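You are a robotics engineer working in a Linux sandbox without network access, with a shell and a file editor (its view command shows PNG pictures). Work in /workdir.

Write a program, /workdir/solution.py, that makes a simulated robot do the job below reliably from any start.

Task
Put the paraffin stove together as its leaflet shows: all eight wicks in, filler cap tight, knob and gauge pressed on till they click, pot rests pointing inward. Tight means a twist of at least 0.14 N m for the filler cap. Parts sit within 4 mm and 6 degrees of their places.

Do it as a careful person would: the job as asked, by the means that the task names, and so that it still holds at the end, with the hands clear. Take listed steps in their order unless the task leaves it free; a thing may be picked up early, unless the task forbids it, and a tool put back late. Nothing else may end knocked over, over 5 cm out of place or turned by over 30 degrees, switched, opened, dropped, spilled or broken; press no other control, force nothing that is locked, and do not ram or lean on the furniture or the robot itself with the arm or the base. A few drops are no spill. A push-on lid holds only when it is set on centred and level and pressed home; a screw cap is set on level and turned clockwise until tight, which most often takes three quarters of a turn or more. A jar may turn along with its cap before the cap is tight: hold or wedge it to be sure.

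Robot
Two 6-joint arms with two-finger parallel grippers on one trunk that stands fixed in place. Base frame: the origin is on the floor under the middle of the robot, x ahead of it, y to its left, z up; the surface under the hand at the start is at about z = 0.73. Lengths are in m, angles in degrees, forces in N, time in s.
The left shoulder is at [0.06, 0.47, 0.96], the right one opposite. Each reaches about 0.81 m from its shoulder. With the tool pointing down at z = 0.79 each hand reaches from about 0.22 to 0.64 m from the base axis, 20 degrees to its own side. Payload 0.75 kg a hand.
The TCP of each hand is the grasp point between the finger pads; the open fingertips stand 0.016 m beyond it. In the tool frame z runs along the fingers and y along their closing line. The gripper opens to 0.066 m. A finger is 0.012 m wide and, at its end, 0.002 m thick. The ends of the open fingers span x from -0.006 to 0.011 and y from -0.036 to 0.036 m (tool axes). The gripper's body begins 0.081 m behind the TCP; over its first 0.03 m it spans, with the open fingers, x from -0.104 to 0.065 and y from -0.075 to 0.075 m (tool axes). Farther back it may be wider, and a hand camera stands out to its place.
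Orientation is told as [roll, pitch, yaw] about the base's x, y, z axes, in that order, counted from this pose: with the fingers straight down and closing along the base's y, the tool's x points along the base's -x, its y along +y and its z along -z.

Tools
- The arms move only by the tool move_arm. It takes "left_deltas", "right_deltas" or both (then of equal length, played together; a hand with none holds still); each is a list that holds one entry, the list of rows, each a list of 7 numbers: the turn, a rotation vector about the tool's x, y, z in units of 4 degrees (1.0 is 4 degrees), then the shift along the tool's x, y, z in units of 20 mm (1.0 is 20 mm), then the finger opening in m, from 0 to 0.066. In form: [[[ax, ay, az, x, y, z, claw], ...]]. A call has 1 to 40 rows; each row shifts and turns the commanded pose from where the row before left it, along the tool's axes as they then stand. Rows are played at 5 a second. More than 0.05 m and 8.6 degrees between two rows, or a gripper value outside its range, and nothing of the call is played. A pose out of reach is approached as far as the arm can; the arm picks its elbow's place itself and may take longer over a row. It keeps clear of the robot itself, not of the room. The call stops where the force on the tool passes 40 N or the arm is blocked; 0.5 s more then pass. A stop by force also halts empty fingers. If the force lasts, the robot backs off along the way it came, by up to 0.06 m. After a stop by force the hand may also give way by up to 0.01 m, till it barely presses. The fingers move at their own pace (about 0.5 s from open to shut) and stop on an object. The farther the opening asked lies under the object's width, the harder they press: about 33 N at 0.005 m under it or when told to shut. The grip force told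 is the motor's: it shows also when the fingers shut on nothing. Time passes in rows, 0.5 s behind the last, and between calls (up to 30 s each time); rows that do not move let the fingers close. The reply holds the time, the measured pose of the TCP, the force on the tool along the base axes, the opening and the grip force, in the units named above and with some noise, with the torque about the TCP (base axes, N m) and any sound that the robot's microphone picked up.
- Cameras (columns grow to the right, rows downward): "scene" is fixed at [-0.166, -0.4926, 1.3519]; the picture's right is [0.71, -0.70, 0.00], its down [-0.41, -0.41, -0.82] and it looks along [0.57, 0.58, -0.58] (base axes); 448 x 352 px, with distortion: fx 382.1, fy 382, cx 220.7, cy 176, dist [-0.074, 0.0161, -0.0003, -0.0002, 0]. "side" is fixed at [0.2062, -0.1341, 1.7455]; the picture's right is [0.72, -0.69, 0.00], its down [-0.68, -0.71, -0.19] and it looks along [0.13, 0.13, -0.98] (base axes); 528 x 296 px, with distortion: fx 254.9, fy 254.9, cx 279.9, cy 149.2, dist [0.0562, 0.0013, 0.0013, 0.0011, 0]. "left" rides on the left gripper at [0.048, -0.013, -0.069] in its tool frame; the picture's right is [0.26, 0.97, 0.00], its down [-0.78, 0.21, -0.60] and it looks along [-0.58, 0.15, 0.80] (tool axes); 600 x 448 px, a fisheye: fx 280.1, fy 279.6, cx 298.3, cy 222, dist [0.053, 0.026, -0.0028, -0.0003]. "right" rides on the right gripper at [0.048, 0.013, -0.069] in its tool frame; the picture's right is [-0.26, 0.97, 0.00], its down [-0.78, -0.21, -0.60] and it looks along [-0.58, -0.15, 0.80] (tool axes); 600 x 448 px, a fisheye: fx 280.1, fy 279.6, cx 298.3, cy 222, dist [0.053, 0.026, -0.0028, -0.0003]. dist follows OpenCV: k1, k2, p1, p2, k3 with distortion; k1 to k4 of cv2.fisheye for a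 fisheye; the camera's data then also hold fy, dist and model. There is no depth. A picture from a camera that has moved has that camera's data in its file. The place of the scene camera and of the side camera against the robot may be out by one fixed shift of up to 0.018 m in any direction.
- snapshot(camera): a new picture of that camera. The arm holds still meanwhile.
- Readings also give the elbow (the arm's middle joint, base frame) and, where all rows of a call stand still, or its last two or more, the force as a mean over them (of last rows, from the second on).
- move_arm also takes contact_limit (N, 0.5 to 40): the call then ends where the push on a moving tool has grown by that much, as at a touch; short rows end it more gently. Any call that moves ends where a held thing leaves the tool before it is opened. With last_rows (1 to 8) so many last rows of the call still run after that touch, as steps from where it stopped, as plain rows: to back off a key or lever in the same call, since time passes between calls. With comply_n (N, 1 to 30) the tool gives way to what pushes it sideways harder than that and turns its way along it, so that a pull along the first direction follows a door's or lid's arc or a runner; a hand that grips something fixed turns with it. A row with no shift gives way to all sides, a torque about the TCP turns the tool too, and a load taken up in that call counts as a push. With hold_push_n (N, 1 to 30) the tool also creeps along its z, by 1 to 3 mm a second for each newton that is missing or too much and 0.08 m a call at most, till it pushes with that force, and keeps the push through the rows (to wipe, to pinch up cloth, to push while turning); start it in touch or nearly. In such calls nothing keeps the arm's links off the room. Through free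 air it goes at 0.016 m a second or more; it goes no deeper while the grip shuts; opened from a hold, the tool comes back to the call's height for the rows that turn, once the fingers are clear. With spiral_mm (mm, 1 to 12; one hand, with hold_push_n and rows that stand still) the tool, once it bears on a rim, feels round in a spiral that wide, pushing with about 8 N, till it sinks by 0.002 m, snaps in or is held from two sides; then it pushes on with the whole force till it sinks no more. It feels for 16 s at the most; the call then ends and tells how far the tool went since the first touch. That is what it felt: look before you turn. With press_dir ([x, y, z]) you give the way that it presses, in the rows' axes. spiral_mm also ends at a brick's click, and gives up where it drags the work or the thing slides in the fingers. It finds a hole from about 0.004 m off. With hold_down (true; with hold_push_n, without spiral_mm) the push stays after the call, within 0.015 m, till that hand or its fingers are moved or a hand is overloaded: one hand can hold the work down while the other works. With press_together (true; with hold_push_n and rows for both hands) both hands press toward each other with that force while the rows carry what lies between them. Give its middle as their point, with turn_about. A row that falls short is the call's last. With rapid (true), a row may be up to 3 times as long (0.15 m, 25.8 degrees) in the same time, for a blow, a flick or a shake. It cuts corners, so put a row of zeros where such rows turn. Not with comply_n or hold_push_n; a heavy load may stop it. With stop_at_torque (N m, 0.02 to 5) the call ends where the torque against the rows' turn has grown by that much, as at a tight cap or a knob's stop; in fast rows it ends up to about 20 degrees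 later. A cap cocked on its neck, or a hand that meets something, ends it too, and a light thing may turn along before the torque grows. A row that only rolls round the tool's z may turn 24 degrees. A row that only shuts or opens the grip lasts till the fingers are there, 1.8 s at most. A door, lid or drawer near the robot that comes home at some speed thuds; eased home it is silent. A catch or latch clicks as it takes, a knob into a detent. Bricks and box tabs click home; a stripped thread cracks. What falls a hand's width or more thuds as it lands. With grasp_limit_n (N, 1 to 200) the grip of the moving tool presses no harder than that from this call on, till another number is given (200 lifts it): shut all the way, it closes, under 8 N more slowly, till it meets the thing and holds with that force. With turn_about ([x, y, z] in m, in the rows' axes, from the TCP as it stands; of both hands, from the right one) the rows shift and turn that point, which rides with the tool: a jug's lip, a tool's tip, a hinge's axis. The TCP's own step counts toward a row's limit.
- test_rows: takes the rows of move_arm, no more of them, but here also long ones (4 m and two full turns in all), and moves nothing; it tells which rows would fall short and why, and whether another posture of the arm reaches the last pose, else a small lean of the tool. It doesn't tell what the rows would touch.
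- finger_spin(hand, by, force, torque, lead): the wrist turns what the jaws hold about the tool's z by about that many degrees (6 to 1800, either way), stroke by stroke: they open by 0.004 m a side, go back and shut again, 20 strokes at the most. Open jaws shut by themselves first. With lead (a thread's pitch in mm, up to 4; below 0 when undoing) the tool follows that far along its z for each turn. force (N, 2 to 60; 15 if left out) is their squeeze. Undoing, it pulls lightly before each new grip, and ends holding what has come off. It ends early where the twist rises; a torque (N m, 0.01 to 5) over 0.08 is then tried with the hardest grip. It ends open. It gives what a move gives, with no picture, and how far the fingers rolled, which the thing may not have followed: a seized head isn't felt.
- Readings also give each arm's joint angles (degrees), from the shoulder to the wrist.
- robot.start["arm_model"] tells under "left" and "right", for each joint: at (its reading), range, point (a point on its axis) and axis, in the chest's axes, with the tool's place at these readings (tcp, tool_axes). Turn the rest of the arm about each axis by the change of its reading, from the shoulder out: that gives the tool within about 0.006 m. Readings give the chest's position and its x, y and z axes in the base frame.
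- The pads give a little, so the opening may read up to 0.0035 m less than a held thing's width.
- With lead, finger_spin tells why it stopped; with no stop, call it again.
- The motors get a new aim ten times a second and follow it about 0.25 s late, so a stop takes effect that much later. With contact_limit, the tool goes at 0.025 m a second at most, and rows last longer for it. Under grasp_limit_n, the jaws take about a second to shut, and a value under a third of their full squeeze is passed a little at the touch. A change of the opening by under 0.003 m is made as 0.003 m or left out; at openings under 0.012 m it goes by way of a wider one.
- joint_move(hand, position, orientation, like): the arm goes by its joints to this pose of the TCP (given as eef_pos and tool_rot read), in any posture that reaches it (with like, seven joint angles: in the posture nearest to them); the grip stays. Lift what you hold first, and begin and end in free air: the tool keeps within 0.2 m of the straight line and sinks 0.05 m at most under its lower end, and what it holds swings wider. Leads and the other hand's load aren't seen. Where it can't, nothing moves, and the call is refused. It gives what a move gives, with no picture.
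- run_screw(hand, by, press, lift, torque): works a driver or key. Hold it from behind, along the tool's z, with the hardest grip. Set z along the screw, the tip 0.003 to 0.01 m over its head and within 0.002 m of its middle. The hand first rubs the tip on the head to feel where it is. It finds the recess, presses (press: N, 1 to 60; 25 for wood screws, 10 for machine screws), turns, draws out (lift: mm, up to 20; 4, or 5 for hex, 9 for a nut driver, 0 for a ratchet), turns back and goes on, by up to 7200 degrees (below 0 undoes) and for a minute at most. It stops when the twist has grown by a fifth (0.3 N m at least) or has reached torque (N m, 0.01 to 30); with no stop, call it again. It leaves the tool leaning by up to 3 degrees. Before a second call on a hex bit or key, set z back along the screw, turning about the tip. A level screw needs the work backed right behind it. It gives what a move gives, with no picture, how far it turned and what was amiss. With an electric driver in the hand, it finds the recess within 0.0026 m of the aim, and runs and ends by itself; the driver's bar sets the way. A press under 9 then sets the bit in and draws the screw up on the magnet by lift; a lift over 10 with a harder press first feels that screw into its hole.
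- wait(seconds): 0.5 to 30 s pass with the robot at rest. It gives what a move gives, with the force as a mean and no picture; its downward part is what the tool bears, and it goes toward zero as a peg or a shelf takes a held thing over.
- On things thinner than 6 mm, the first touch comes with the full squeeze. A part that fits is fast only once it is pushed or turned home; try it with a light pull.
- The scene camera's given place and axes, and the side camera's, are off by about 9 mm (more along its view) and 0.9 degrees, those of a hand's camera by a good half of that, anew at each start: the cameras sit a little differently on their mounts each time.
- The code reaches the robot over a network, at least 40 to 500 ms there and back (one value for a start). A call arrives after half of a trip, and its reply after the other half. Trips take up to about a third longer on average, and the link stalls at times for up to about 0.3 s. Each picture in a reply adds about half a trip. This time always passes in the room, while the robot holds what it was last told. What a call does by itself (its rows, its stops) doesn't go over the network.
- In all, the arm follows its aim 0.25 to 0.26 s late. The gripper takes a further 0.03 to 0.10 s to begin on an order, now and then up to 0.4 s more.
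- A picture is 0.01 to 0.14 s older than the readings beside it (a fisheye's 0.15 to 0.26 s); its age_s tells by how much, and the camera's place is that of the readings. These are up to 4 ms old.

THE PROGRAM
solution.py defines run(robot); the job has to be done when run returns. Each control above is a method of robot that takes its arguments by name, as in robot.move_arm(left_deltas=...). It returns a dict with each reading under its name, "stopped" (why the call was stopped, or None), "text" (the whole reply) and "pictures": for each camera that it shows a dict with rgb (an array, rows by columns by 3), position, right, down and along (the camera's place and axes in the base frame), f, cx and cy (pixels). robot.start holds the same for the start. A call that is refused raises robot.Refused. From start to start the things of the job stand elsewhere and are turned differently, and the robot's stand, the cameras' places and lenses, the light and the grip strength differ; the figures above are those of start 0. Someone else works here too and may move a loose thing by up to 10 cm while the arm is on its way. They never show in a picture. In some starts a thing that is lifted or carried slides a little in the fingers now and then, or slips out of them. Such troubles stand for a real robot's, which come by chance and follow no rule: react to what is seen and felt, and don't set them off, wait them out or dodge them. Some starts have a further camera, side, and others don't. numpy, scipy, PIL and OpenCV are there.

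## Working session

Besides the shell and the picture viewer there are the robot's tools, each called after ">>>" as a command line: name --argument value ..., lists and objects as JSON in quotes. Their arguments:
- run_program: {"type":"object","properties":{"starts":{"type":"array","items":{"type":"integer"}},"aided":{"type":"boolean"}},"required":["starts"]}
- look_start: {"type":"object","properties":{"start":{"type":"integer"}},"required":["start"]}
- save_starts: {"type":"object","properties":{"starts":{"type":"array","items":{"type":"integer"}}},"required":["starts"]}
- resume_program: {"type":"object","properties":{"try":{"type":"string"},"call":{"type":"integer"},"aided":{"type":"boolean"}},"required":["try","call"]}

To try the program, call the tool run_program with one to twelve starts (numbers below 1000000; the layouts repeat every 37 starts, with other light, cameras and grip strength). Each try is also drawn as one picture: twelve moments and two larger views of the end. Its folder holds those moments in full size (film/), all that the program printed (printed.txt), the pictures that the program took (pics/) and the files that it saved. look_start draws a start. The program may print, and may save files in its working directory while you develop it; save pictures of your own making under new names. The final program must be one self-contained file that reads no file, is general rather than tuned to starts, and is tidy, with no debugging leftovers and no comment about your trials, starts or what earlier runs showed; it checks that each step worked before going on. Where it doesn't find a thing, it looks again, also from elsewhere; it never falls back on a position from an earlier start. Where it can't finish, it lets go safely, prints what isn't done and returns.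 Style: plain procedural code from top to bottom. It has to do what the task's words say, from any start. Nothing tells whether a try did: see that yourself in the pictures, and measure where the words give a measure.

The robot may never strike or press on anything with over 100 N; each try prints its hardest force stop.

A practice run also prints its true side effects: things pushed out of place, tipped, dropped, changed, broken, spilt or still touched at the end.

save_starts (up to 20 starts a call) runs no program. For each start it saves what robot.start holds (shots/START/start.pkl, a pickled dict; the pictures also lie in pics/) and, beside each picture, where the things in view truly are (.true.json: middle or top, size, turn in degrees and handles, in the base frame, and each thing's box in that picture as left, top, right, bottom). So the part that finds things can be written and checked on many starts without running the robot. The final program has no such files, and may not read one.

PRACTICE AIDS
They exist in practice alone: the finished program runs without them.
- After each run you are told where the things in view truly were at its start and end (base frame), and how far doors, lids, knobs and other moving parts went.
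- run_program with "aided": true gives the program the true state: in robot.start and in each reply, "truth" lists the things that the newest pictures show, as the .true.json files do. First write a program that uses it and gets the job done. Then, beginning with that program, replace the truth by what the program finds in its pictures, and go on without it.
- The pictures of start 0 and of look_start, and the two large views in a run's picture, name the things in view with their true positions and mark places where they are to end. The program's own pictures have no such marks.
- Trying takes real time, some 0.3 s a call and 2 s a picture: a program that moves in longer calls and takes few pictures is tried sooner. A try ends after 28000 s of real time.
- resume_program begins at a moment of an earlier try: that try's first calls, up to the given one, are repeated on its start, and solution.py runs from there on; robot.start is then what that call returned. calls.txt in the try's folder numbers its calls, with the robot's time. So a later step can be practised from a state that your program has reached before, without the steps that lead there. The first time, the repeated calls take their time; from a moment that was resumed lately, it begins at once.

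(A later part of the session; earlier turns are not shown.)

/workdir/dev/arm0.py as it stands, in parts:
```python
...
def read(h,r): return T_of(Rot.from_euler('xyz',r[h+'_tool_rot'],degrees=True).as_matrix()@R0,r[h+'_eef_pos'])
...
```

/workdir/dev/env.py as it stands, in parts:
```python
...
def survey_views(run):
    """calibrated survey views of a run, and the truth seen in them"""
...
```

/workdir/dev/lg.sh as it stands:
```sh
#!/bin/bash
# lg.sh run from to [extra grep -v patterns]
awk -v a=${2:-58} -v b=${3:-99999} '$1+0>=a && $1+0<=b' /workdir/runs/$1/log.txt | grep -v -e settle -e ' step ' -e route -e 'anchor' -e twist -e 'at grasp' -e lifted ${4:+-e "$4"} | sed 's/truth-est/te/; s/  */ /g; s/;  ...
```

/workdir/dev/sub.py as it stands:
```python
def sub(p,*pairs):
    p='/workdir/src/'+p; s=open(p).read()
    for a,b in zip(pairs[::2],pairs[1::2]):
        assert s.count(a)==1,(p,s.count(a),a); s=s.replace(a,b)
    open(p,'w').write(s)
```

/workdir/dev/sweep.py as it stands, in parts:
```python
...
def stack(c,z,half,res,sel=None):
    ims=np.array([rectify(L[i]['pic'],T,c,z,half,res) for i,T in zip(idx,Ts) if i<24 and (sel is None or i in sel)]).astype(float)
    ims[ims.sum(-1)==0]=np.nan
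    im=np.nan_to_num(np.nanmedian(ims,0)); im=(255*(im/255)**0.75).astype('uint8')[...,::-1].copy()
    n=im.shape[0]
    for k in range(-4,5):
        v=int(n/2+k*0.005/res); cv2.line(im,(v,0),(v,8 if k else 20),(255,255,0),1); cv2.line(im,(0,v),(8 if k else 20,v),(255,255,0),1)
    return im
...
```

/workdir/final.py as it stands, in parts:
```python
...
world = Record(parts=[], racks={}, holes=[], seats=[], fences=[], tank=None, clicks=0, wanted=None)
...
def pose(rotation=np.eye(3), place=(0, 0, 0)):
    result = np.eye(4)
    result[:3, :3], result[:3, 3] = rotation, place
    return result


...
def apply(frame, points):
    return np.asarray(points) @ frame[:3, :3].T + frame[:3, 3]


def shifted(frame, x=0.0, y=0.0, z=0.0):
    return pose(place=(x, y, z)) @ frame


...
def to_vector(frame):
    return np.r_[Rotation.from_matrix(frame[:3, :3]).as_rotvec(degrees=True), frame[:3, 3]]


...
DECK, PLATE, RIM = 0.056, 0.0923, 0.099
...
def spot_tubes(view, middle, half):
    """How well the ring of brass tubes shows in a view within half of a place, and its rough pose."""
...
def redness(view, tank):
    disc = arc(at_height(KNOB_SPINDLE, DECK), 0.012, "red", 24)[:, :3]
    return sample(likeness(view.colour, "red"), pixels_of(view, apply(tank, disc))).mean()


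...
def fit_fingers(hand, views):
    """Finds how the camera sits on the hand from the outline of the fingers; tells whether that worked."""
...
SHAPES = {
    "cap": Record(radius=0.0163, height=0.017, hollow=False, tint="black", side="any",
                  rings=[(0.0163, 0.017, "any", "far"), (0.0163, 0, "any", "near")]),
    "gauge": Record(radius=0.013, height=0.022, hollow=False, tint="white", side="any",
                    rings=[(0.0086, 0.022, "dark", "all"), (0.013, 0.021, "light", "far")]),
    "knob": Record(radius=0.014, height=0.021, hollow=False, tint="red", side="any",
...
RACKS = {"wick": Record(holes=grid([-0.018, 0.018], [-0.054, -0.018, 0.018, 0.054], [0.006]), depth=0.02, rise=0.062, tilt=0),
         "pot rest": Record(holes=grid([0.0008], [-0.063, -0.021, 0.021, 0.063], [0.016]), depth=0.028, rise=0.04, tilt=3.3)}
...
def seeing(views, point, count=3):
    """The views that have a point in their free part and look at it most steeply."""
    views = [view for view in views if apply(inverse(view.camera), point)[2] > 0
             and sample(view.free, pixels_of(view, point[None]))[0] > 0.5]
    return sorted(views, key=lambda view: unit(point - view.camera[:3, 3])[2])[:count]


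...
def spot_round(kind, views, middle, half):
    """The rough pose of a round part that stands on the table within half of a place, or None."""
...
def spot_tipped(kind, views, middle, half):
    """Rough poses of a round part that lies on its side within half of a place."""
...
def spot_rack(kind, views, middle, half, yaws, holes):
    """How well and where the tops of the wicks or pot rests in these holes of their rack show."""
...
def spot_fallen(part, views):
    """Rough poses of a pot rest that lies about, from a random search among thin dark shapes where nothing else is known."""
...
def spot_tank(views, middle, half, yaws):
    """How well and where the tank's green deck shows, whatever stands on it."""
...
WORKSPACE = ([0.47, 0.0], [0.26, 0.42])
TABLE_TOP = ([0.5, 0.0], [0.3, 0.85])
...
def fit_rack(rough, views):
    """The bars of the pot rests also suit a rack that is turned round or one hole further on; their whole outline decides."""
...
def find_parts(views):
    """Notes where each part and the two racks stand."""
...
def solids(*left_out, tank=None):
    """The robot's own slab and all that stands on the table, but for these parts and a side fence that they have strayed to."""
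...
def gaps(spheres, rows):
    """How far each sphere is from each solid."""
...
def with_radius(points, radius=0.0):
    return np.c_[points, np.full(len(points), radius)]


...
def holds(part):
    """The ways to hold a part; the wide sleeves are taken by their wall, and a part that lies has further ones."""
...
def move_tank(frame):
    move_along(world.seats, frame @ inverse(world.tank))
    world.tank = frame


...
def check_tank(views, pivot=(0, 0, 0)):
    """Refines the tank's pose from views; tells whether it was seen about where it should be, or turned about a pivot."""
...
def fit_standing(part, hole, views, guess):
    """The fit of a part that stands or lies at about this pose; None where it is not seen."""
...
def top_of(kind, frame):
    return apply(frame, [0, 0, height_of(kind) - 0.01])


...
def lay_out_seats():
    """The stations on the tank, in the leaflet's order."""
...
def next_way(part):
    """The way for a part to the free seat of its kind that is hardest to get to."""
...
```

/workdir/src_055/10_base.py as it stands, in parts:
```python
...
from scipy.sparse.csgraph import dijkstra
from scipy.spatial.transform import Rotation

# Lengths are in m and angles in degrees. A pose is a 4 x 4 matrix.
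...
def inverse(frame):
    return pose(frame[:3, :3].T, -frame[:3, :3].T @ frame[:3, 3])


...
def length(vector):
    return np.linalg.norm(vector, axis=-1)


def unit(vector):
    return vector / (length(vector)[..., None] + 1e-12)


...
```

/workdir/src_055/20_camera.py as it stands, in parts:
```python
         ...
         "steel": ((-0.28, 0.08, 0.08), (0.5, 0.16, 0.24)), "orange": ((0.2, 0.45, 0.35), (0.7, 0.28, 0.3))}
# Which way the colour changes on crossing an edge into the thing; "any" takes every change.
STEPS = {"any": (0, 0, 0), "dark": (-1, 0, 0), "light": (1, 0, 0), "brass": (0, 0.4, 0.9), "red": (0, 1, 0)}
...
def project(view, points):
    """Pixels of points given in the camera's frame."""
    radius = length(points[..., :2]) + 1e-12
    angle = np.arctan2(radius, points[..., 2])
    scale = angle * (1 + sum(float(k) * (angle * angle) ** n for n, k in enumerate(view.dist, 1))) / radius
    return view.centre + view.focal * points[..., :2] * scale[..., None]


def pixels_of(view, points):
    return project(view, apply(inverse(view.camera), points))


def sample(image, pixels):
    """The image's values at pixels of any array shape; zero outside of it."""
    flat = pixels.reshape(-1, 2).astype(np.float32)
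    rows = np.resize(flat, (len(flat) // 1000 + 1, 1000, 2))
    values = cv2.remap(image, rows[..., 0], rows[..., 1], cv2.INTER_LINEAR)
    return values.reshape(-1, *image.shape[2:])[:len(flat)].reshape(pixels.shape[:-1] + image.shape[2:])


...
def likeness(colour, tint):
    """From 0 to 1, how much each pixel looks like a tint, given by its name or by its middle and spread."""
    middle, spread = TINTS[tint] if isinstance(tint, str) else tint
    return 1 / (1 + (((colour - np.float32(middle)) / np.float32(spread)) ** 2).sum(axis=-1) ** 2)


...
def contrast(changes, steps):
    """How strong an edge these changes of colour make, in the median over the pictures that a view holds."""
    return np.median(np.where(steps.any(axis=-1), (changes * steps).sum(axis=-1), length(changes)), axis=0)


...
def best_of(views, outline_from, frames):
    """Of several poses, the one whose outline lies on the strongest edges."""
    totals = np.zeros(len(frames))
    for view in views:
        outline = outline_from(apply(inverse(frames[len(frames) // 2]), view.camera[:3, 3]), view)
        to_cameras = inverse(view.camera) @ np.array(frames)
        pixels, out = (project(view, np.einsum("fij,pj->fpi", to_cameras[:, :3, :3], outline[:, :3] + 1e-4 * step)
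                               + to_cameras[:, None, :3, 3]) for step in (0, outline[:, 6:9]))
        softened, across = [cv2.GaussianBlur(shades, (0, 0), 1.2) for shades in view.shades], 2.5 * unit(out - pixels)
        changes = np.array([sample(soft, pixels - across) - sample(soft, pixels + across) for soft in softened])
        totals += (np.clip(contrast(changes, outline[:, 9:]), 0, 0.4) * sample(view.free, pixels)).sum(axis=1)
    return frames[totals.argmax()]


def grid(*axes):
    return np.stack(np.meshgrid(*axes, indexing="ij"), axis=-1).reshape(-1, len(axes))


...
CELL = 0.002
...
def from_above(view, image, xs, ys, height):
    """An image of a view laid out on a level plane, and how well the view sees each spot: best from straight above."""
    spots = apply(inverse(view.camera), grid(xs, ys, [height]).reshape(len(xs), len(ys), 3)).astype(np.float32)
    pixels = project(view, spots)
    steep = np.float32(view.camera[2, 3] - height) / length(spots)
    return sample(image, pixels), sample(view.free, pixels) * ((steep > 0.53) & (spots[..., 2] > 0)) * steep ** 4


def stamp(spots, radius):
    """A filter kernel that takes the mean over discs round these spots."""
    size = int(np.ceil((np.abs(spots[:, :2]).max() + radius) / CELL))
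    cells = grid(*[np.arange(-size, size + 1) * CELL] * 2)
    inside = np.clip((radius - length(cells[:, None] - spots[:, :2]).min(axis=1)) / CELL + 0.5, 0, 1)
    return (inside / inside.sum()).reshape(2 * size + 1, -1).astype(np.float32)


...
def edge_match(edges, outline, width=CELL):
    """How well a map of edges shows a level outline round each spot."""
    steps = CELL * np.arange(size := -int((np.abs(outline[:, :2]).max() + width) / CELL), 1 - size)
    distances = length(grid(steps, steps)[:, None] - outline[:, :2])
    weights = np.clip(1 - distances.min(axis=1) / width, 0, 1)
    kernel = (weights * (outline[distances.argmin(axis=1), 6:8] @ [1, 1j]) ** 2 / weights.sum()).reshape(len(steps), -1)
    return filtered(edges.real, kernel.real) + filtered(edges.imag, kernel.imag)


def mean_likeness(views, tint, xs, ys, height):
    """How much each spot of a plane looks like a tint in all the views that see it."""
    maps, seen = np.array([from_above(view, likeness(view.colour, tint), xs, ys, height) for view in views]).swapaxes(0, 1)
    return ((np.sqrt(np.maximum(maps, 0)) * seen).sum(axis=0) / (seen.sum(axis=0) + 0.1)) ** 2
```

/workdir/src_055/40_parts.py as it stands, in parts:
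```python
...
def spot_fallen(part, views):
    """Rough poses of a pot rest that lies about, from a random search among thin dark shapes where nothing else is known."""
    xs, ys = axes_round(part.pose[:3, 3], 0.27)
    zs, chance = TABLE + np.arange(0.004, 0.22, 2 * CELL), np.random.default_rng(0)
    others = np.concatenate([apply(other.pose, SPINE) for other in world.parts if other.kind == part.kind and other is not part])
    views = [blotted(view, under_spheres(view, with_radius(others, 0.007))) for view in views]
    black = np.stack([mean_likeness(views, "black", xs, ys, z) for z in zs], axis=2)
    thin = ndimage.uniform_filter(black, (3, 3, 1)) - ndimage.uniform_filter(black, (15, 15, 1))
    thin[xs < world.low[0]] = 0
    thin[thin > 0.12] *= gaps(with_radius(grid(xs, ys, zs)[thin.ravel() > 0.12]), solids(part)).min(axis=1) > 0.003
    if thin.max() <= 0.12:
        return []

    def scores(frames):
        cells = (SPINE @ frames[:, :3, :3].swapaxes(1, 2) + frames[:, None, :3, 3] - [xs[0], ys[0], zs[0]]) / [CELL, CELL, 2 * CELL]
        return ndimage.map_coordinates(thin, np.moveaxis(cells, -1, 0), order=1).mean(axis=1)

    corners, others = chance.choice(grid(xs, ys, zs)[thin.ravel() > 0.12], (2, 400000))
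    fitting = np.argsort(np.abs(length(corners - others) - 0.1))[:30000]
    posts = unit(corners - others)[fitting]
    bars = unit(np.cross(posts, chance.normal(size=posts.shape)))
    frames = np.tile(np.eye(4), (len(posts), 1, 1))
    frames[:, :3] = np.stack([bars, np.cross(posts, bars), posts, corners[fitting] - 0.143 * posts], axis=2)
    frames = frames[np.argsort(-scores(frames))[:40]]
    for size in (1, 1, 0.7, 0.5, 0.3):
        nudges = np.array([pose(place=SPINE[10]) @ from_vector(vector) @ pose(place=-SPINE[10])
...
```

```bash
cd /workdir; ls -d runs/055*; for s in 106 93 95; do echo == $s; ls runs/055_start$s 2>/dev/null; tail -5 runs/055_start$s/log.txt 2>/dev/null; tail -3 runs/055_start$s/calls.txt 2>/dev/null; cat runs/055_start$s/printed.txt 2>/dev/null; done; free -m; df -h /workdir /tmp; du -sh runs; dmesg 2>/dev/null | tail -5; grep -h "rack fits" runs/055*/log.txt; grep TROUBLE runs/055*/log.txt
```

```text
runs/055_start106
runs/055_start107
runs/055_start108
runs/055_start109
runs/055_start129
runs/055_start93
runs/055_start94
runs/055_start95
runs/055_start96
runs/055_start97
runs/055_start98
runs/055_start99
== 106
calls.txt
film
film.png
log.txt
pics
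printed.txt
solution.py
states.pkl
texts.txt
views
   2    anchor right [ 0.002  0.028  0.078  0.    -0.107  0.002]
  57 calibration [1.  1.3 1.3 0.6 1.2 1.5 1.6 2.4 1.8 1.1 0.7 1.3 2.  1.9 1.2 1.3 2.1 1.5 1.5 1.8] (array([-0.33778221,  0.05440607,  0.18665805,  1.21230477,  0.81428182,
       -0.48219818]), array([1.01800479, 0.3179317 , 2.01357312])) (array([ 0.13265799, -0.1374602 ,  0.00761687, -0.39160968,  0.61688182,
       -1.25527811]), array([-1.01800644, -0.31793136, -1.61415363]))
  57 racks [0.69, 0.71]
55 100.7 s move_arm
56 100.8 s snapshot
57 106.5 s move_arm
== 93
log.txt
pics
printed.txt
solution.py
states.pkl
texts.txt
views
   2    anchor right [-0.     0.522 -0.047  0.002  0.246 -0.007]
  57 calibration [1.1 1.3 1.1 1.3 1.2 1.5 1.3 0.8 0.9 7.3 1.2 1.3 1.4 1.  1.4 1.7 2.6] (array([-7.76397308e-01, -8.47859618e-02,  2.96422507e-03,  3.33967683e+00,
       -7.91274390e-01, -3.35056410e-01]), array([ 0.45219973,  0.8481536 , -0.26386433])) (array([-0.49798957, -0.45258083,  0.51051216,  0.72162264, -0.01678936,
       -3.05693643]), array([-0.45219865, -0.84815175, -0.90740528]))
  57 racks [0.6, 0.72]
== 95
log.txt
pics
printed.txt
solution.py
states.pkl
texts.txt
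views
   2    anchor right [-0.019  0.027  0.041 -0.    -0.068 -0.019]
  57 calibration [1.2 1.  1.1 1.4 1.6 1.  1.8 1.4 0.9 3.1 2.8 2.3 1.9 1.5 1.9 3.2 2.6 2.6] (array([ 0.38457229,  0.08058286,  0.02133961, -2.57749484, -0.86366173,
       -0.07403902]), array([-1.73512122, -0.28055942, -0.18712025])) (array([-0.42155952, -0.55449654,  0.08259125,  2.79116525, -1.16909123,
       -4.23999012]), array([ 1.73511777,  0.28055531, -1.80921943]))
  57 racks [0.65, 0.7]
               total        used        free      shared  buff/cache   available
Mem:            3984         455        2549          13        1275        3529
Swap:              0           0           0
Filesystem      Size  Used Avail Use% Mounted on
/dev/vda        252G   35G   47G  43% /
/dev/vda        252G   35G   47G  43% /
33G	runs
  57 rack fits ['0.61/1765', '0.49/1405', '0.55/1463', '0.39/1129', '0.32/912', '0.28/763']
  57 rack fits ['0.73/1791', '0.60/1449', '0.64/1463', '0.44/1157', '0.38/972', '0.39/965']
  57 rack fits ['0.71/1617', '0.54/1281', '0.60/1262', '0.39/974', '0.31/805', '0.36/839']
  57 rack fits ['0.72/1910', '0.59/1616', '0.63/1461', '0.40/1091', '0.35/981', '0.38/953']
  57 rack fits ['0.68/2102', '0.54/1577', '0.58/1705', '0.42/1287', '0.37/1067', '0.36/1023']
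  57 rack fits ['0.74/1871', '0.61/1635', '0.64/1435', '0.48/1170', '0.40/1010', '0.44/945']
runs/055_start94/log.txt: 621 TROUBLE the left arm was stopped: stopped in row 10 (left hand): the held thing left the tool; the commanded pose is now the measured one 
runs/055_start94/log.txt: 724 TROUBLE the left arm was stopped: stopped in row 6 (left hand): the held thing left the tool; the commanded pose is now the measured one 
runs/055_start94/log.txt: 796 TROUBLE the left arm was stopped: stopped in row 6 (left hand): the held thing left the tool; the commanded pose is now the measured one 
runs/055_start97/log.txt: 933 TROUBLE the right arm does not reach along its way 
```

```bash
cd /workdir && cat > dev/t46.py <<'EOF'
import tracemalloc,resource
exec(open('/workdir/dev/env.py').read())
def rss(): return resource.getrusage(resource.RUSAGE_SELF).ru_maxrss//1024
print('imports',rss())
run=sys.argv[1]
V=survey_views(run); w=world.old; print('views',len(V),rss())
tracemalloc.start()
def peak(name,f):
    tracemalloc.reset_peak(); b=tracemalloc.get_traced_memory()[0]; t=time.time(); r=f(); print(name,'peak +%d MB'%((tracemalloc.get_traced_memory()[1]-b)/1e6),'%.1fs'%(time.time()-t),'rss',rss(),flush=True); return r
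for k in SHAPES:
    if k!='wick': peak('spot_round '+k,lambda: spot_round(k,V,*WORKSPACE))
m,rack=peak('spot_rack',lambda: spot_rack('pot rest',V,*WORKSPACE,range(0,180,3),RACKS['pot rest'].holes))
peak('fit_rack',lambda: fit_rack(rack,V))
peak('find_parts',lambda: find_parts(V))
lay_out_seats()
peak('plan_haul',plan_haul)
t=world.tank; move_tank(shifted(t,0.05,0.05)); peak('check_tank',lambda: check_tank(seeing(V,apply(t,[0,0,RIM]),6))); move_tank(t)
p=[p for p in world.parts if p.kind=='pot rest'][0]
peak('fit_standing',lambda: fit_standing(p,p.hole,seeing(V,top_of(p.kind,p.pose),5),p.pose))
p.fallen=True
peak('fit_standing fallen',lambda: fit_standing(p,None,seeing(V,top_of(p.kind,p.pose),5),p.pose))
peak('spot_fallen',lambda: spot_fallen(p,V))
peak('spot_round table',lambda: spot_round('heat shield',V,*TABLE_TOP))
peak('spot_tipped table',lambda: spot_tipped('heat shield',V,*TABLE_TOP))
peak('spot_tank',lambda: spot_tank(V,*WORKSPACE,np.arange(-45,46,3)))
peak('next_way',lambda: next_way(p))
EOF
python3 dev/t46.py 055_start96; cat dev/harness.py | head -70
```

```text
imports 95
views 22 315
spot_round cap peak +17 MB 0.5s rss 322
spot_round gauge peak +17 MB 0.5s rss 322
spot_round knob peak +17 MB 0.5s rss 322
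spot_round inner sleeve peak +18 MB 0.5s rss 325
spot_round outer sleeve peak +29 MB 0.6s rss 342
spot_round heat shield peak +70 MB 0.7s rss 386
spot_round flame spreader peak +18 MB 0.5s rss 386
spot_rack peak +65 MB 4.3s rss 395
fit_rack peak +95 MB 15.3s rss 439
find_parts peak +95 MB 26.8s rss 440
plan_haul peak +23 MB 0.7s rss 440
check_tank peak +105 MB 3.4s rss 454
fit_standing peak +15 MB 1.2s rss 454
fit_standing fallen peak +108 MB 3.1s rss 454
spot_fallen peak +248 MB 18.2s rss 564
spot_round table peak +71 MB 1.3s rss 564
spot_tipped table peak +142 MB 5.9s rss 564
spot_tank peak +76 MB 3.4s rss 564
next_way peak +0 MB 0.8s rss 564
import glob,pickle,sys,time,os,re,traceback,json
sys.path.insert(0,'/workdir/dev')
_calls=[0]; _log=open('log.txt','w'); _truth=[None]; _clock=[0.0]
def _fmt(x):
    if isinstance(x,np.ndarray): return np.array2string(x,precision=3 if np.abs(x).max(initial=0)<1 else 1,suppress_small=True,max_line_width=300).replace('\n','')
    return str(x)
def LOG(*a): print('%4d'%_calls[0],*[_fmt(x) for x in a],file=_log,flush=True)
def SOUND(r):
    m=re.findall(r'(?i)(?:sound|heard|microphone)[^\n]*',r['text']); return ' '.join(m)+(' STOP '+str(r['stopped']) if r['stopped'] else '')
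def SHOW(view,frame,outline_from,tag):
    scale=2; crop=360
    im=cv2.resize(np.ascontiguousarray(view.rgb[...,::-1]),None,fx=scale,fy=scale,interpolation=cv2.INTER_CUBIC)
    U=pixels_of(view,apply(frame,outline_from(apply(inverse(frame),view.camera[:3,3]),view)[:,:3])); F=sample(view.free,U)>0.5
    if not len(U): return
    for u,f in zip(U,F): cv2.circle(im,tuple(((u+0.5)*scale-0.5).round().astype(int).tolist()),1,(0,0,255) if f else (255,120,0),-1)
    crop=int(np.clip(np.ptp(U,axis=0).max()*scale*1.25,300,im.shape[0]))
    c=((U.min(0)+U.max(0))/2*scale).astype(int); x0=int(np.clip(c[0]-crop//2,0,im.shape[1]-crop)); y0=int(np.clip(c[1]-crop//2,0,im.shape[0]-crop))
    os.makedirs('show',exist_ok=True); cv2.imwrite('show/%04d_%s.jpg'%(getattr(view,'call',_calls[0]),tag),im[y0:y0+crop,x0:x0+crop])
def CHECKPOINT(name):
    os.makedirs('ck',exist_ok=True)
    pickle.dump((_calls[0],dict(arms),{k:v for k,v in vars(world).items() if k!='robot'}),open('ck/%04d_%s.pkl'%(_calls[0],name.replace(' ','_')),'wb'))
def TRUTH(kind,frame):
    """true centre minus believed, mm"""
    names={'wick':'stove wick','tank':'stove tank'}; c=apply(frame,{'tank':[0,0,.05],'pot rest':[.0225,0,.074],'flame spreader':[0,0,.013]}.get(kind) or [0,0,SHAPES[kind].height/2])
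    T=[t for t in (_truth[0] or []) if t['name']==names.get(kind,kind) or (kind in('cap','gauge','knob') and kind in t['name'])]
    if not T: return ''
    t=min(T,key=lambda t:length(t['centre']-c)); return 'truth-est %s tilt %s'%(_fmt((t['centre']-c)*1000),t['tilt'])
for _f in sorted(glob.glob('/workdir/src/*.py')): exec(compile(open(_f).read(),_f,'exec'))
_as_view=as_view
def as_view(hand,picture):
    v=_as_view(hand,picture); v.call=_calls[0]; os.makedirs('views',exist_ok=True)
    keep={k:x for k,x in vars(v).items() if k not in('colour','shades','free','rgb')}; keep['truth']=_truth[0]
    keep['png']=cv2.imencode('.png',np.ascontiguousarray(v.rgb))[1]
    pickle.dump((keep,dict(arms),{k:x for k,x in vars(world).items() if k not in('robot','views')}),open('views/%04d.pkl'%_calls[0],'wb')); return v
class Proxy:
    def __init__(s,r): s.r=r; s.start=r.start; s.Refused=r.Refused; s.f=open('texts.txt','w')
    def __getattr__(s,n):
        f=getattr(s.r,n)
        def call(**k):
            r=f(**k); _calls[0]+=1; _clock[0]=r.get('clock',_clock[0])
            if n=='snapshot': _truth[0]=r.get('truth')
            else:
                print('#',_calls[0],n,{a:b for a,b in k.items() if 'deltas' not in a},r.get('text'),file=s.f,flush=True)
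                if SOUND(r): LOG('   !!',SOUND(r))
            return r
        return call
_run=globals().get('run')
def run(robot):
    t0=time.process_time(); robot=Proxy(robot)
    try: exec(open('/workdir/dev/main.py').read(),globals()); main(robot)
    except Exception as e: LOG(traceback.format_exc()); print('EXC',repr(e))
    print('calls',_calls[0],'clock',_clock[0],'cpu %.0f'%(time.process_time()-t0))
def resume(robot,path):
    n,a,w=pickle.load(open(glob.glob('/workdir/runs/'+path+'*')[0],'rb')); _calls[0]=n; arms.update(a); vars(world).update(w); world.robot=robot
def resume_view(robot,run,n):
    v,a,w=pickle.load(open('/workdir/runs/%s/views/%04d.pkl'%(run,n),'rb')); _calls[0]=n; arms.update(a); vars(world).update(w); world.robot=robot
def true_of(name,cam='scene'):
    r=world.robot.snapshot(camera=cam); return [t for t in r['truth'] if t['name']==name]
START=int(os.getcwd().split('start')[-1].split('_')[0]) if 'start' in os.getcwd() else -1
_take=take_readings; _states=open('states.pkl','wb')
def _state(): return dict(arms),{k:v for k,v in vars(world).items() if k not in('robot','views')}
def take_readings(reply):
    _take(reply); pickle.dump((_calls[0],*_state()),_states); _states.flush()
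def resume_call(robot,run,n):
    f=open('/workdir/runs/%s/states.pkl'%run,'rb')
    while True:
        k,a,w=pickle.load(f)
        if k==n: break
    _calls[0]=n; arms.update(a); vars(world).update(w); world.robot=robot
def in_tank(hand): return apply(inverse(world.tank),(tool_now(hand)@arms[hand].held)[:3,3])*1000
```

```bash
cd /workdir && grep -n "\.colour\|\.shades\|\"shades\"\|\.free\|\"free\"\|\.rgb" src/*.py | cut -c1-220; cat src/60_plan.py; sed -n 110,240p src/50_motion.py
```

```text
src/20_camera.py:51:    mask = np.zeros(view.rgb.shape[:2], np.uint8)
src/20_camera.py:62:    hidden = np.zeros(view.rgb.shape[:2], np.uint8)
src/20_camera.py:70:    return Record(**{**vars(view), "free": view.free * (1 - cv2.dilate(hidden.astype(np.float32), np.ones((7, 7))))})
src/20_camera.py:78:    rgb = view.rgb.astype(np.float32) / arm.grey.astype(np.float32)
src/20_camera.py:80:    view.shades, view.colour = [rgb @ channels], np.log(rgb + 0.07) @ channels
src/20_camera.py:81:    rows, columns = np.indices(view.rgb.shape[:2])
src/20_camera.py:85:    view.free = 1 - cv2.dilate(hidden.astype(np.float32), np.ones((5, 5)))
src/20_camera.py:134:    profiles = [sum(sample(shades, spots + k * along[:, None]) for k in (-1, 0, 1)) / 3 for shades in view.shades]
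src/20_camera.py:136:    seen = ndimage.minimum_filter1d(sample(view.free, spots), 9, axis=1) > 0.5
src/20_camera.py:191:        softened, across = [cv2.GaussianBlur(shades, (0, 0), 1.2) for shades in view.shades], 2.5 * unit(out - pixels)
src/20_camera.py:193:        totals += (np.clip(contrast(changes, outline[:, 9:]), 0, 0.4) * sample(view.free, pixels)).sum(axis=1)
src/20_camera.py:215:    return sample(image, pixels), sample(view.free, pixels) * ((steep > 0.53) & (spots[..., 2] > 0)) * steep ** 4
src/20_camera.py:241:        shades, free = from_above(view, view.shades[0], xs, ys, height)
src/20_camera.py:259:    maps, seen = np.array([from_above(view, likeness(view.colour, tint), xs, ys, height) for view in views]).swapaxes(0, 1)
src/30_calib.py:46:    brass, seen = from_above(view, likeness(view.colour, "brass"), xs, ys, TABLE + 0.097)
src/30_calib.py:58:    return sample(likeness(view.colour, "red"), pixels_of(view, apply(tank, disc))).mean()
src/30_calib.py:96:        view.camera, view.free = arm.mount, np.ones_like(view.free)
src/30_calib.py:139:                      for colour in sample(view.rgb, pixels)[sample(view.free, pixels) > 0.5]], axis=0)
src/40_parts.py:45:             and sample(view.free, pixels_of(view, point[None]))[0] > 0.5]
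src/40_parts.py:51:    colours = [sample(view.colour, pixels)[sample(view.free, pixels) > 0.5]
src/45_survey.py:39:        arm.grey = 0.6 * np.median(views[0].rgb[views[0].free > 0], axis=0)
src/70_carry.py:204:    view = Record(**{**vars(views[-1]), "shades": [view.shades[0] for view in views]})


# ---------------------------------------------------------------- choosing how to hold a part
# A station is a place where a part can stand: its pose there, how deep it sits in its hole, and how high it must rise.

PINCH = np.array([0.0036, 0, 0.012])
GRASPS = {"cap": (0.009, 0.0326), "gauge": (0.011, 0.026), "knob": (0.011, 0.028), "wick": (0.0545, 0.008),
          "inner sleeve": (0.058, 0.051), "outer sleeve": (0.061, 0.0025), "heat shield": (0.076, 0.0025),
          "flame spreader": (0.0195, 0.013)}


def hold_at(point, bearing, lean, width, cost=0.0, roll=0.0):
    """A way to hold something: the tool's pose in that thing's frame."""
    axes = leaning(bearing, lean, roll)
    return Record(tool=pose(axes, point - axes @ PINCH), point=np.array(point), width=width,
                  opening=min(width + (0.012 if width > 0.005 else 0.009), OPEN), cost=cost + (abs(lean) / 25) ** 1.5 - min(lean, 0) / 20)


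def holds(part):
    """The ways to hold a part; the wide sleeves are taken by their wall, and a part that lies has further ones."""
    kind = part.kind
    if kind == "pot rest":
        top = [hold_at([0.002, 0, 0.134], bearing, lean, 0.01) for bearing in (0, 180) for lean in range(-30, 61, 10)]
        side = [hold_at([0, 0, height], bearing, lean, 0.009, 5 * (height < 0.1)) for bearing in (90, -90)
                for height, lean in ((0.113, 45), (0.113, 52), (0.113, 60), (0.113, 68), (0.098, 40), (0.086, 35))]
        flat = [hold_at([0, -0.003 * np.sign(bearing), height], bearing, lean, 0.009,
                        40 * (0.113 - height) - (lean / 25) ** 1.5 + lean / 45)
                for height, bearing, lean in grid([0.113, 0.075, 0.035], [0, 90, -90], [45, 60, 68, 76, 90, 105, 120, 135])]
        return top + side + (flat if lying(part.pose) else [])
    height, width = GRASPS[kind]
    walls = [side * (SHAPES[kind].radius - width / 2) for side in (-1, 1)] if width < 0.005 else [0]
    ways = [(lean, 0) for lean in range(-20, 51, 10)] + [way for way in grid([42, 50, 58, 75, 90, 110], [0, 180]) if lying(part.pose)]
    return [hold_at([0, wall, height], 0, lean, width, roll=roll) for wall in walls for lean, roll in ways]


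def rough_holds(part):
    """Holds from above anywhere on a fallen pot rest, which serve only to move it."""
    members = ([pose(place=(0, 0, height)) for height in (0.012, 0.04, 0.08, 0.113)]
               + [pose(turn("y", 90), (out, 0, 0.143)) for out in (0.025, 0.04)])
    tools = [member @ pose(axes, 0.003 * unit(axes[:, 2] * [-1, -1, 0]) - axes @ PINCH) for member in members
             for way in grid(range(0, 360, 90), range(15, 166, 15), [0, 180]) for axes in [leaning(*way)]]
    return [Record(tool=tool, width=0.0095, opening=0.021, cost=2 * (1 + down) + 10 * length(apply(tool, PINCH) - SPINE[12]))
            for tool in tools for down in [(part.pose @ tool)[2, 2]] if down < -0.4]


def strain(joints, margin=True):
    """What it costs to work with the arm stretched or a joint near its stop; infinite where it can't."""
    if joints is None or joints[2] < (31 if margin else 17):
        return np.inf
    near_stop = np.maximum(10 - np.minimum(joints - JOINT_LOW, JOINT_HIGH - joints), 0)
    return ((max(55 - joints[2], 0) / 15) ** 2 + near_stop.sum() / 8 + 5 * max(near_stop.max() - 8.5, 0) + (joints[5] / 130) ** 4
            + (max(35 - joints[4], 0) / 10) ** 2)


def best_stance(hand, kind, hold, station, rows, margin=True):
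    """The cheapest turn of a part at a station for a hold: its cost and the part's pose."""
    options = []
    if length(station.pose[:2, 3] - SHOULDER[hand][:2]) > 0.82:
        return np.inf, None
    for spin in [0] if kind == "pot rest" else range(0, 360, 15 if margin else 5):
        frame = station.pose @ pose(turn("z", spin))
        tool = frame @ hold.tool
        joints = joints_for(hand, tool)
        if strain(joints, margin) < np.inf:
            path = [joints] + [joints_for(hand, other) for other in
                               (backed(tool, 0.018), backed(tool, 0.045), shifted(tool, z=station.rise + 0.015))]
            strains = [strain(joints, margin) for joints in path]
            if max(strains) < np.inf and np.ptp([joints[5] for joints in path]) < 90:
                options.append((max(strains[0], 0.7 * max(strains)), frame, path))
    best = (np.inf, None)
    rows = rows[gaps(with_radius([station.pose[:3, 3]]), rows)[0] < 0.3]
    for cost, frame, path in sorted(options, key=lambda each: each[0]):
        if cost >= best[0] - 0.1:
            break
        own = np.concatenate([rows, part_solids(kind, frame)]) if margin else rows
        for joints, others in zip(path, (own, own, own, rows)):
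            gap = clearance(hand, joints, hold.opening, others)
            cost += np.inf if gap < (0.0015 if margin else -0.003) else 0.3 * max(0.004 - gap, 0) / 0.001
            if cost >= best[0]:
                break
        else:
            best = cost, frame
    return best


def plan_ways(part, stations):
    """For each station, the cost of taking a part there, if need be by way of the others, and the first hop of that way.

    A low part is best held upright at its seat, since a leaning hand's camera does not see over the burner.
    """
    stations, rows = [station_of(part)] + stations, solids(part)
    grips = [(hand, number, hold) for hand in HANDS for number, hold in enumerate(holds(part))]
    tight = stations[0] if lying(part.pose) or part.cramped else None
    low = part.kind in ("cap", "gauge", "knob")
    costs = np.array([[best_stance(hand, part.kind, hold, station, rows, station is not tight)[0] + hold.cost / 2
                       + (low and station.on_tank) * hold.cost ** 3 + 3 * part.mishaps.count((hand, number, station.on_tank))
                       for hand, number, hold in grips] for station in stations])
    pairs = costs[:, None] + costs
    totals, previous = dijkstra(pairs.min(axis=2) + 4, indices=0, return_predecessors=True)
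    ways = []
    for end, goal in enumerate(stations[1:], 1):
        first = end
        while previous[first] > 0:
            first = previous[first]
        hand, number, hold = grips[pairs[0, first].argmin()]
        ways.append(Record(cost=totals[end], goal=goal, station=stations[first], hand=hand, number=number, hold=hold))
    return ways
    return np.array(rows) + np.multiply([0, 0, 0, 0, 0, 1, 0, -1, 1], spare)


def clearance(hand, joints, opening, rows, loaded=False):
    """The least gap between an arm, with or without its load, and the solids or the table; the bulky parts need more."""
    spheres = arm_spheres(hand, joints, opening, loaded)
    lowest = spheres[:, 2] - spheres[:, 3]
    gap = np.minimum(gaps(spheres, rows[rows[:, 8] > lowest.min() - 0.04]).min(axis=1, initial=0.04), lowest - TABLE)
    return (gap - (spheres[:, 3] > 0) * np.clip(gap * 2 / 3, 0, 0.008)).min()


# ---------------------------------------------------------------- moving

def between(start, end, share):
    change = Rotation.from_matrix(start[:3, :3].T @ end[:3, :3]).as_rotvec()
    return pose(start[:3, :3] @ Rotation.from_rotvec(change * share).as_matrix(), start[:3, 3] + share * (end[:3, 3] - start[:3, 3]))


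def backed(tool, distance):
    return tool @ pose(place=(0, 0, -distance))


def straight_path(hand, corners):
    """Joint angles along straight lines from where the tool is through these poses."""
    path, start = [], tool_now(hand)
    for end in corners:
        count = 1 + int(length(end[:3, 3] - start[:3, 3]) / 0.02)
        path += [joints_for(hand, between(start, end, k / count)) for k in range(1, count + 1)]
        start = end
    if any(joints is None for joints in path):
        raise Trouble("the %s arm does not reach along its way" % hand)
    return path


def slide(hand, *corners, step=0.012, **options):
    return follow(hand, straight_path(hand, corners), step, **options)


def waypoints(hand, joints):
    """Joint angles with the tool turned as it is at these, but higher or to the side."""
    tool = true_tool(hand, joints)
    asides = [[0, 0]] + [distance * turn("z", bearing)[:2, 0] for distance in (0.05, 0.12, 0.2) for bearing in range(0, 360, 45)]
    tools = [shifted(tool, *aside, rise) for aside in asides for rise in (0, 0.04, 0.09, 0.15, 0.22)][1:]
    widest = max(abs(tool[1, 3]) + 0.01, 0.5)
    found = [joints_for(hand, tool) for tool in tools if tool[2, 3] < 1.16 and 0.19 < tool[0, 3] and abs(tool[1, 3]) < widest]
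    return [other for other in found if other is not None and other[2] > min(joints[2], 30) - 2 and abs(other[5] - joints[5]) < 90]


def route(hand, goal, opening):
    """The shortest way to these joint angles, by way of others, that keeps clear of everything."""
    nodes = [arms[hand].joints, goal]
    rows = np.concatenate([solids(), arm_solids(OTHER[hand], 0.025)])
    at_ends = np.minimum([clearance(hand, joints, opening, rows, True) for joints in nodes], 0.01) - 0.002
    ends = np.array([true_tool(hand, joints)[:3, 3] for joints in nodes])

    def lack_at(joints):
        wanted = min(0.025, *(at_ends + 0.2 * length(true_tool(hand, joints)[:3, 3] - ends)))
        return max(wanted - clearance(hand, joints, opening, rows, True), 0)

    def toll(start, end):
        lack = 0
        for joints in in_rows(hand, start, [end], 0.015):
            lack = max(lack, lack_at(joints))
            if lack > 0.012:
                return np.inf
        return 40 * lack

    if toll(*nodes) == 0:
        return [goal]
    nodes = np.array(nodes + [joints for end in nodes for joints in waypoints(hand, end) if lack_at(joints) == 0])
    places = np.array([np.r_[true_tool(hand, joints)[:3, 3] * [1, 1, 0.6], joints / 1000] for joints in nodes])
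    costs, tried = length(places[:, None] - places) + 0.03, set()
    for _ in range(2000):
        totals, onward = dijkstra(costs, indices=1, return_predecessors=True)
        if totals[0] == np.inf:
            break
        path = [0]
        while path[-1] != 1:
            path.append(onward[path[-1]])
        untried = [(a, b) for a, b in zip(path, path[1:]) if (a, b) not in tried]
        if not untried:
            LOG("   route", len(path) - 1, "legs", len(tried), "tried", "cost %.2f" % totals[0])  #dev
            return list(np.repeat(nodes[path[1:]], 2, axis=0))[:-1]
        for a, b in untried:
            tried.add((a, b))
            costs[a, b] = costs[b, a] = costs[a, b] + toll(nodes[a], nodes[b])
    raise Trouble("there is no clear way for the %s arm" % hand)


def home(hand):
    return pose(DOWN, [0.24, -SIDE[hand] * 0.40, 1.08])


def go_home(hand):
    if length(tool_now(hand)[:3, 3] - home(hand)[:3, 3]) > 0.05:
        follow(hand, route(hand, joints_for(hand, home(hand)), arms[hand].width))


def travel(hand, tool, grip=None, last=0.0):
    """Takes the other arm, if it is empty, out of the way and moves the tool to a pose; the last stretch is straight down."""
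    if not arms[OTHER[hand]].load:
        go_home(OTHER[hand])
    goal, above = joints_for(hand, tool), joints_for(hand, shifted(tool, z=last))
    if goal is None:
        raise Trouble("the %s arm does not reach its goal" % hand)
    opening = max(arms[hand].width, grip or 0)
    follow(hand, route(hand, goal if above is None else above, opening) + [goal], 0.02 if arms[hand].load else 0.035, grip)


def settle(hand, tool, points, tolerance, tries=6):
    """Moves straight to a pose until these points of the tool's frame are right, seen from above."""
    for attempt in range(tries):
        misses = apply(tool_now(hand), points) - apply(tool, points)
        LOG("   settle", attempt, misses[0] * 1000)  #dev
        if length(misses * [1, 1, 0.5]).max() < tolerance * (1 + 0.15 * attempt):
            return
        slide(hand, tool, step=0.008)


def joint_moves(hand, point):
    """How far a point of the tool shifts and how the tool turns, in a column for one degree of each joint."""
    tool, points, axes = linkage(hand, arms[hand].joints + arms[hand].offset)
    return np.c_[np.radians(np.cross(axes, apply(tool, point) - points)), axes].T


def press(hand, force):
    """Leans on what the fingers touch, straight down with about this force."""
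    arm = arms[hand]
    torques = np.degrees((arm.force - [0, 0, force]) @ joint_moves(hand, PINCH)[:3])
    return send(hand, in_rows(hand, arm.aim, [arm.aim + torques / STIFFNESS] * 4, 0.005))
```

```bash
cd /workdir && cat > /tmp/e.py <<'EOF'
import sys; sys.path.insert(0,'/workdir/dev')
from sub import sub
sub('10_base.py','from scipy.spatial.transform import Rotation\n','from scipy.spatial import KDTree\nfrom scipy.spatial.transform import Rotation\n')
sub('20_camera.py',
'''# Which way the colour changes''','''CHANNELS = np.float32([[1 / 3, 1 / 3, 1 / 3], [1, -1, 0], [0, 1, -1]])
# Which way the colour changes''',
'''cv2.dilate(hidden.astype(np.float32), np.ones((7, 7))))})''','''cv2.dilate(np.uint8(hidden), np.ones((7, 7))))})''',
'''    rgb = view.rgb.astype(np.float32) / arm.grey.astype(np.float32)
    channels = np.float32([[1 / 3, 1, 0], [1 / 3, -1, 1], [1 / 3, 0, -1]])
    view.shades, view.colour = [rgb @ channels], np.log(rgb + 0.07) @ channels
''','''    view.grey, view.series = np.float32(arm.grey), [view.rgb]
''',
'''    view.free = 1 - cv2.dilate(hidden.astype(np.float32), np.ones((5, 5)))
    return view
''','''    view.free = 1 - cv2.dilate(np.uint8(hidden), np.ones((5, 5)))
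    return view


def shades_of(view):
    """Lightness, red less green and green less blue, for each picture that a view holds."""
    return [cv2.transform(np.float32(rgb), CHANNELS / view.grey) for rgb in view.series]


def colours_of(view):
    return cv2.transform(np.log(view.rgb / view.grey + 0.07), CHANNELS)
''',
'''for k in (-1, 0, 1)) / 3 for shades in view.shades]''','''for k in (-1, 0, 1)) / 3 for shades in shades_of(view)]''',
'''        to_cameras = inverse(view.camera) @ np.array(frames)
        pixels, out = (project(view, np.einsum("fij,pj->fpi", to_cameras[:, :3, :3], outline[:, :3] + 1e-4 * step)
                               + to_cameras[:, None, :3, 3]) for step in (0, outline[:, 6:9]))
        softened, across = [cv2.GaussianBlur(shades, (0, 0), 1.2) for shades in view.shades], 2.5 * unit(out - pixels)
        changes = np.array([sample(soft, pixels - across) - sample(soft, pixels + across) for soft in softened])
        totals += (np.clip(contrast(changes, outline[:, 9:]), 0, 0.4) * sample(view.free, pixels)).sum(axis=1)
''','''        softened = [cv2.GaussianBlur(shades, (0, 0), 1.2) for shades in shades_of(view)]
        for first in range(0, len(frames), 100):
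            to_cameras = inverse(view.camera) @ np.array(frames[first:first + 100])
            pixels, out = (project(view, (outline[:, :3] + 1e-4 * step) @ to_cameras[:, :3, :3].swapaxes(1, 2) + to_cameras[:, None, :3, 3])
                           for step in (0, outline[:, 6:9]))
            across = 2.5 * unit(out - pixels)
            changes = np.array([sample(soft, pixels - across) - sample(soft, pixels + across) for soft in softened])
            totals[first:first + 100] += (np.clip(contrast(changes, outline[:, 9:]), 0, 0.4) * sample(view.free, pixels)).sum(axis=1)
''',
'''length(cells[:, None] - spots[:, :2]).min(axis=1))''','''KDTree(spots[:, :2]).query(cells)[0])''',
'''from_above(view, view.shades[0], xs, ys, height)''','''from_above(view, shades_of(view)[0], xs, ys, height)''',
'''    distances = length(grid(steps, steps)[:, None] - outline[:, :2])
    weights = np.clip(1 - distances.min(axis=1) / width, 0, 1)
    kernel = (weights * (outline[distances.argmin(axis=1), 6:8] @ [1, 1j]) ** 2''','''    distances, nearest = KDTree(outline[:, :2]).query(grid(steps, steps))
    weights = np.clip(1 - distances / width, 0, 1)
    kernel = (weights * (outline[nearest, 6:8] @ [1, 1j]) ** 2''',
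'''def mean_likeness(views, tint, xs, ys, height):
    """How much each spot of a plane looks like a tint in all the views that see it."""
    maps, seen = np.array([from_above(view, likeness(view.colour, tint), xs, ys, height) for view in views]).swapaxes(0, 1)
    return ((np.sqrt(np.maximum(maps, 0)) * seen).sum(axis=0) / (seen.sum(axis=0) + 0.1)) ** 2
''','''def mean_likeness(views, tint, xs, ys, *heights):
    """How much each spot of one or more level planes looks like a tint in all the views that see it."""
    total, weight = np.zeros((2, len(xs), len(ys), len(heights)), np.float32)
    for view in views:
        image = likeness(colours_of(view), tint)
        for k, height in enumerate(heights):
            alike, seen = from_above(view, image, xs, ys, height)
            total[..., k] += np.sqrt(np.maximum(alike, 0)) * seen
            weight[..., k] += seen
    return np.squeeze(total / (weight + 0.1)) ** 2
''')
sub('30_calib.py','likeness(view.colour, "brass")','likeness(colours_of(view), "brass")','''sample(likeness(view.colour, "red"), pixels_of(view, apply(tank, disc))).mean()''','''sample(likeness(colours_of(view), "red"), pixels_of(view, apply(tank, disc))).mean()''')
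sub('40_parts.py','sample(view.colour, pixels)','sample(colours_of(view), pixels)',
'''    black = np.stack([mean_likeness(views, "black", xs, ys, z) for z in zs], axis=2)
''','''    black = mean_likeness(views, "black", xs, ys, *zs)
''',
'''    thin[thin > 0.12] *= gaps(with_radius(grid(xs, ys, zs)[thin.ravel() > 0.12]), solids(part)).min(axis=1) > 0.003
    if thin.max() <= 0.12:
        return []
''','''    origin, cell = [xs[0], ys[0], zs[0]], np.multiply([1, 1, 2], CELL)
    points = origin + cell * np.argwhere(thin > 0.12)
    unknown = np.all([gaps(with_radius(points), [row])[:, 0] > 0.003 for row in solids(part)], axis=0)
    thin[thin > 0.12] *= unknown
    if not unknown.any():
        return []
''',
'''frames[:, None, :3, 3] - [xs[0], ys[0], zs[0]]) / [CELL, CELL, 2 * CELL]''','''frames[:, None, :3, 3] - origin) / cell''',
'''chance.choice(grid(xs, ys, zs)[thin.ravel() > 0.12], (2, 400000))''','''chance.choice(points[unknown], (2, 400000))''')
sub('70_carry.py','''"shades": [view.shades[0] for view in views]})''','''"series": [view.rgb for view in views]})''')
EOF
python3 /tmp/e.py && sed -i "s/if k not in('colour','shades','free','rgb')/if k not in('colour','shades','free','rgb','series')/" dev/harness.py && grep -n "series" dev/build_dev.py dev/harness.py | cut -c1-100; python3 dev/t46.py 055_start96
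```

```text
dev/harness.py:32:    keep={k:x for k,x in vars(v).items() if k not in('colour','shades','free','rgb
imports 94
views 22 139
spot_round cap peak +20 MB 0.5s rss 159
spot_round gauge peak +19 MB 0.5s rss 163
spot_round knob peak +20 MB 0.5s rss 166
spot_round inner sleeve peak +21 MB 0.5s rss 166
spot_round outer sleeve peak +23 MB 0.6s rss 170
spot_round heat shield peak +24 MB 0.6s rss 175
spot_round flame spreader peak +21 MB 0.5s rss 175
spot_rack peak +17 MB 2.1s rss 175
fit_rack peak +12 MB 8.1s rss 175
find_parts peak +25 MB 16.6s rss 177
plan_haul peak +23 MB 0.6s rss 177
check_tank peak +12 MB 2.0s rss 177
fit_standing peak +10 MB 1.0s rss 177
fit_standing fallen peak +11 MB 2.1s rss 177
spot_fallen peak +100 MB 9.2s rss 247
spot_round table peak +49 MB 1.1s rss 247
spot_tipped table peak +142 MB 4.8s rss 302
spot_tank peak +17 MB 1.2s rss 302
next_way peak +0 MB 0.7s rss 302
```

```bash
cd /workdir && cat > dev/t47.py <<'EOF'
import os
exec(open('/workdir/dev/env.py').read().replace('/workdir/src/*.py','/workdir/%s/*.py'%os.environ['S']))
np.set_printoptions(precision=4)
for run in ('055_start96','054_start92'):
    V=survey_views(run); world.parts=[]; world.racks={}; find_parts(V)
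    print(run,np.array([p.pose[:2,3] for p in world.parts[:8]]).ravel(),to_vector(world.racks['pot rest']),world.fences[1][1])
    lay_out_seats(); t=world.tank; move_tank(shifted(t,0.008,0.005)); print(check_tank(seeing(V,apply(t,[0,0,RIM]),6)),to_vector(inverse(t)@world.tank))
    p=[p for p in world.parts if p.kind=='pot rest'][1]; p.fallen=True; p.hole=None; world.racks={}
    print([f[:3,3] for f in spot_fallen(p,V)][:2], p.pose[:3,3])
    print(fit_fingers('left',[V[0]]), spot_tubes(V[1],[0.52,0.05],0.24)[0], redness(V[1],t))
EOF
S=src_055 python3 dev/t47.py > /tmp/a.txt 2>&1 & S=src python3 dev/t47.py > /tmp/b.txt 2>&1; wait; cat /tmp/a.txt; echo; cat /tmp/b.txt; dev/lg.sh 055_start97 900 960
```

```text
055_start96 [ 0.3567  0.2847  0.396   0.088   0.377   0.221   0.2835  0.3715  0.4267  0.3747  0.5605  0.3485  0.328   0.124   0.4282 -0.0595] [ 0.      0.     76.2571  0.5593 -0.1089  0.73  ] 1.576896726475142
True [ 0.      0.     -0.0014 -0.     -0.      0.    ]
[array([ 0.66  , -0.1077,  0.8269]), array([ 0.6549, -0.1145,  0.8305])] [ 0.5797 -0.1139  0.746 ]
True 0.10565952 0.94348794
054_start92 [ 0.3267  0.3347  0.402   0.134   0.351   0.067   0.3275  0.1335  0.4967  0.2467  0.6605  0.2665  0.372   0.262   0.4408 -0.0569] [ 0.      0.     99.1579  0.6414 -0.1783  0.73  ] 1.5244445909685127
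True [ 0.      0.     -0.0287 -0.      0.      0.    ]
[array([ 0.5102, -0.2975,  0.9499]), array([ 0.5745, -0.3096,  0.8137])] [ 0.6622 -0.175   0.746 ]
True 0.12462987 0.054760683

055_start96 [ 0.3567  0.2847  0.396   0.088   0.377   0.221   0.2835  0.3715  0.4267  0.3747  0.5605  0.3485  0.328   0.124   0.4282 -0.0595] [ 0.      0.     76.2586  0.5593 -0.1089  0.73  ] 1.576896726475142
True [ 0.      0.     -0.0021 -0.     -0.      0.    ]
[array([ 0.6755, -0.1108,  0.8151]), array([ 0.6597, -0.11  ,  0.8282])] [ 0.5797 -0.1139  0.746 ]
True 0.107811406 0.94348794
054_start92 [ 0.3267  0.3347  0.402   0.134   0.351   0.067   0.3275  0.1335  0.4967  0.2467  0.6605  0.2665  0.372   0.262   0.4408 -0.0569] [ 0.      0.     99.1592  0.6414 -0.1783  0.73  ] 1.5244445909685127
True [ 0.      0.     -0.0304 -0.      0.      0.    ]
[array([ 0.5091, -0.2965,  0.9501]), array([ 0.5686, -0.309 ,  0.8234])] [ 0.6622 -0.175   0.746 ]
True 0.12462987 0.054760683
 908 tank 0.64/259 [0.088 0.096 0.517 0.981]
 908 seat pot rest 0.71/248 [ 0.206 0.097 0.224 -0.761 0.171 -0.613] 
 910 hop pot rest right cost 7.9 [0.002 0. 0.134] lean 40 from [ 0.504 -0.234] to [0.369 0.141] goal [0.369 0.141]
 917 part pot rest 0.78/304 [-0.012 -0.213 0.26 0.482 -0.289 -0.307] 
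 919 part pot rest 0.76/370 [ 0.149 0.121 -0.02 -0.201 0.281 -0.492] 
 922 width 0.0092
 925 watch 41 0.14
 933 load pot rest 0.77/153 [ -0. 8.1 0. -19.6 -0.1 -4.3] 
 933 tank 0.72/298 [ 0.7 -0.5 -1.1 0.4]
 933 TROUBLE the right arm does not reach along its way 
 939 watch 84 0.21
 947 load pot rest 0.81/152 [ 0.1 1.9 0. -4. 0.2 -8.9] 
```

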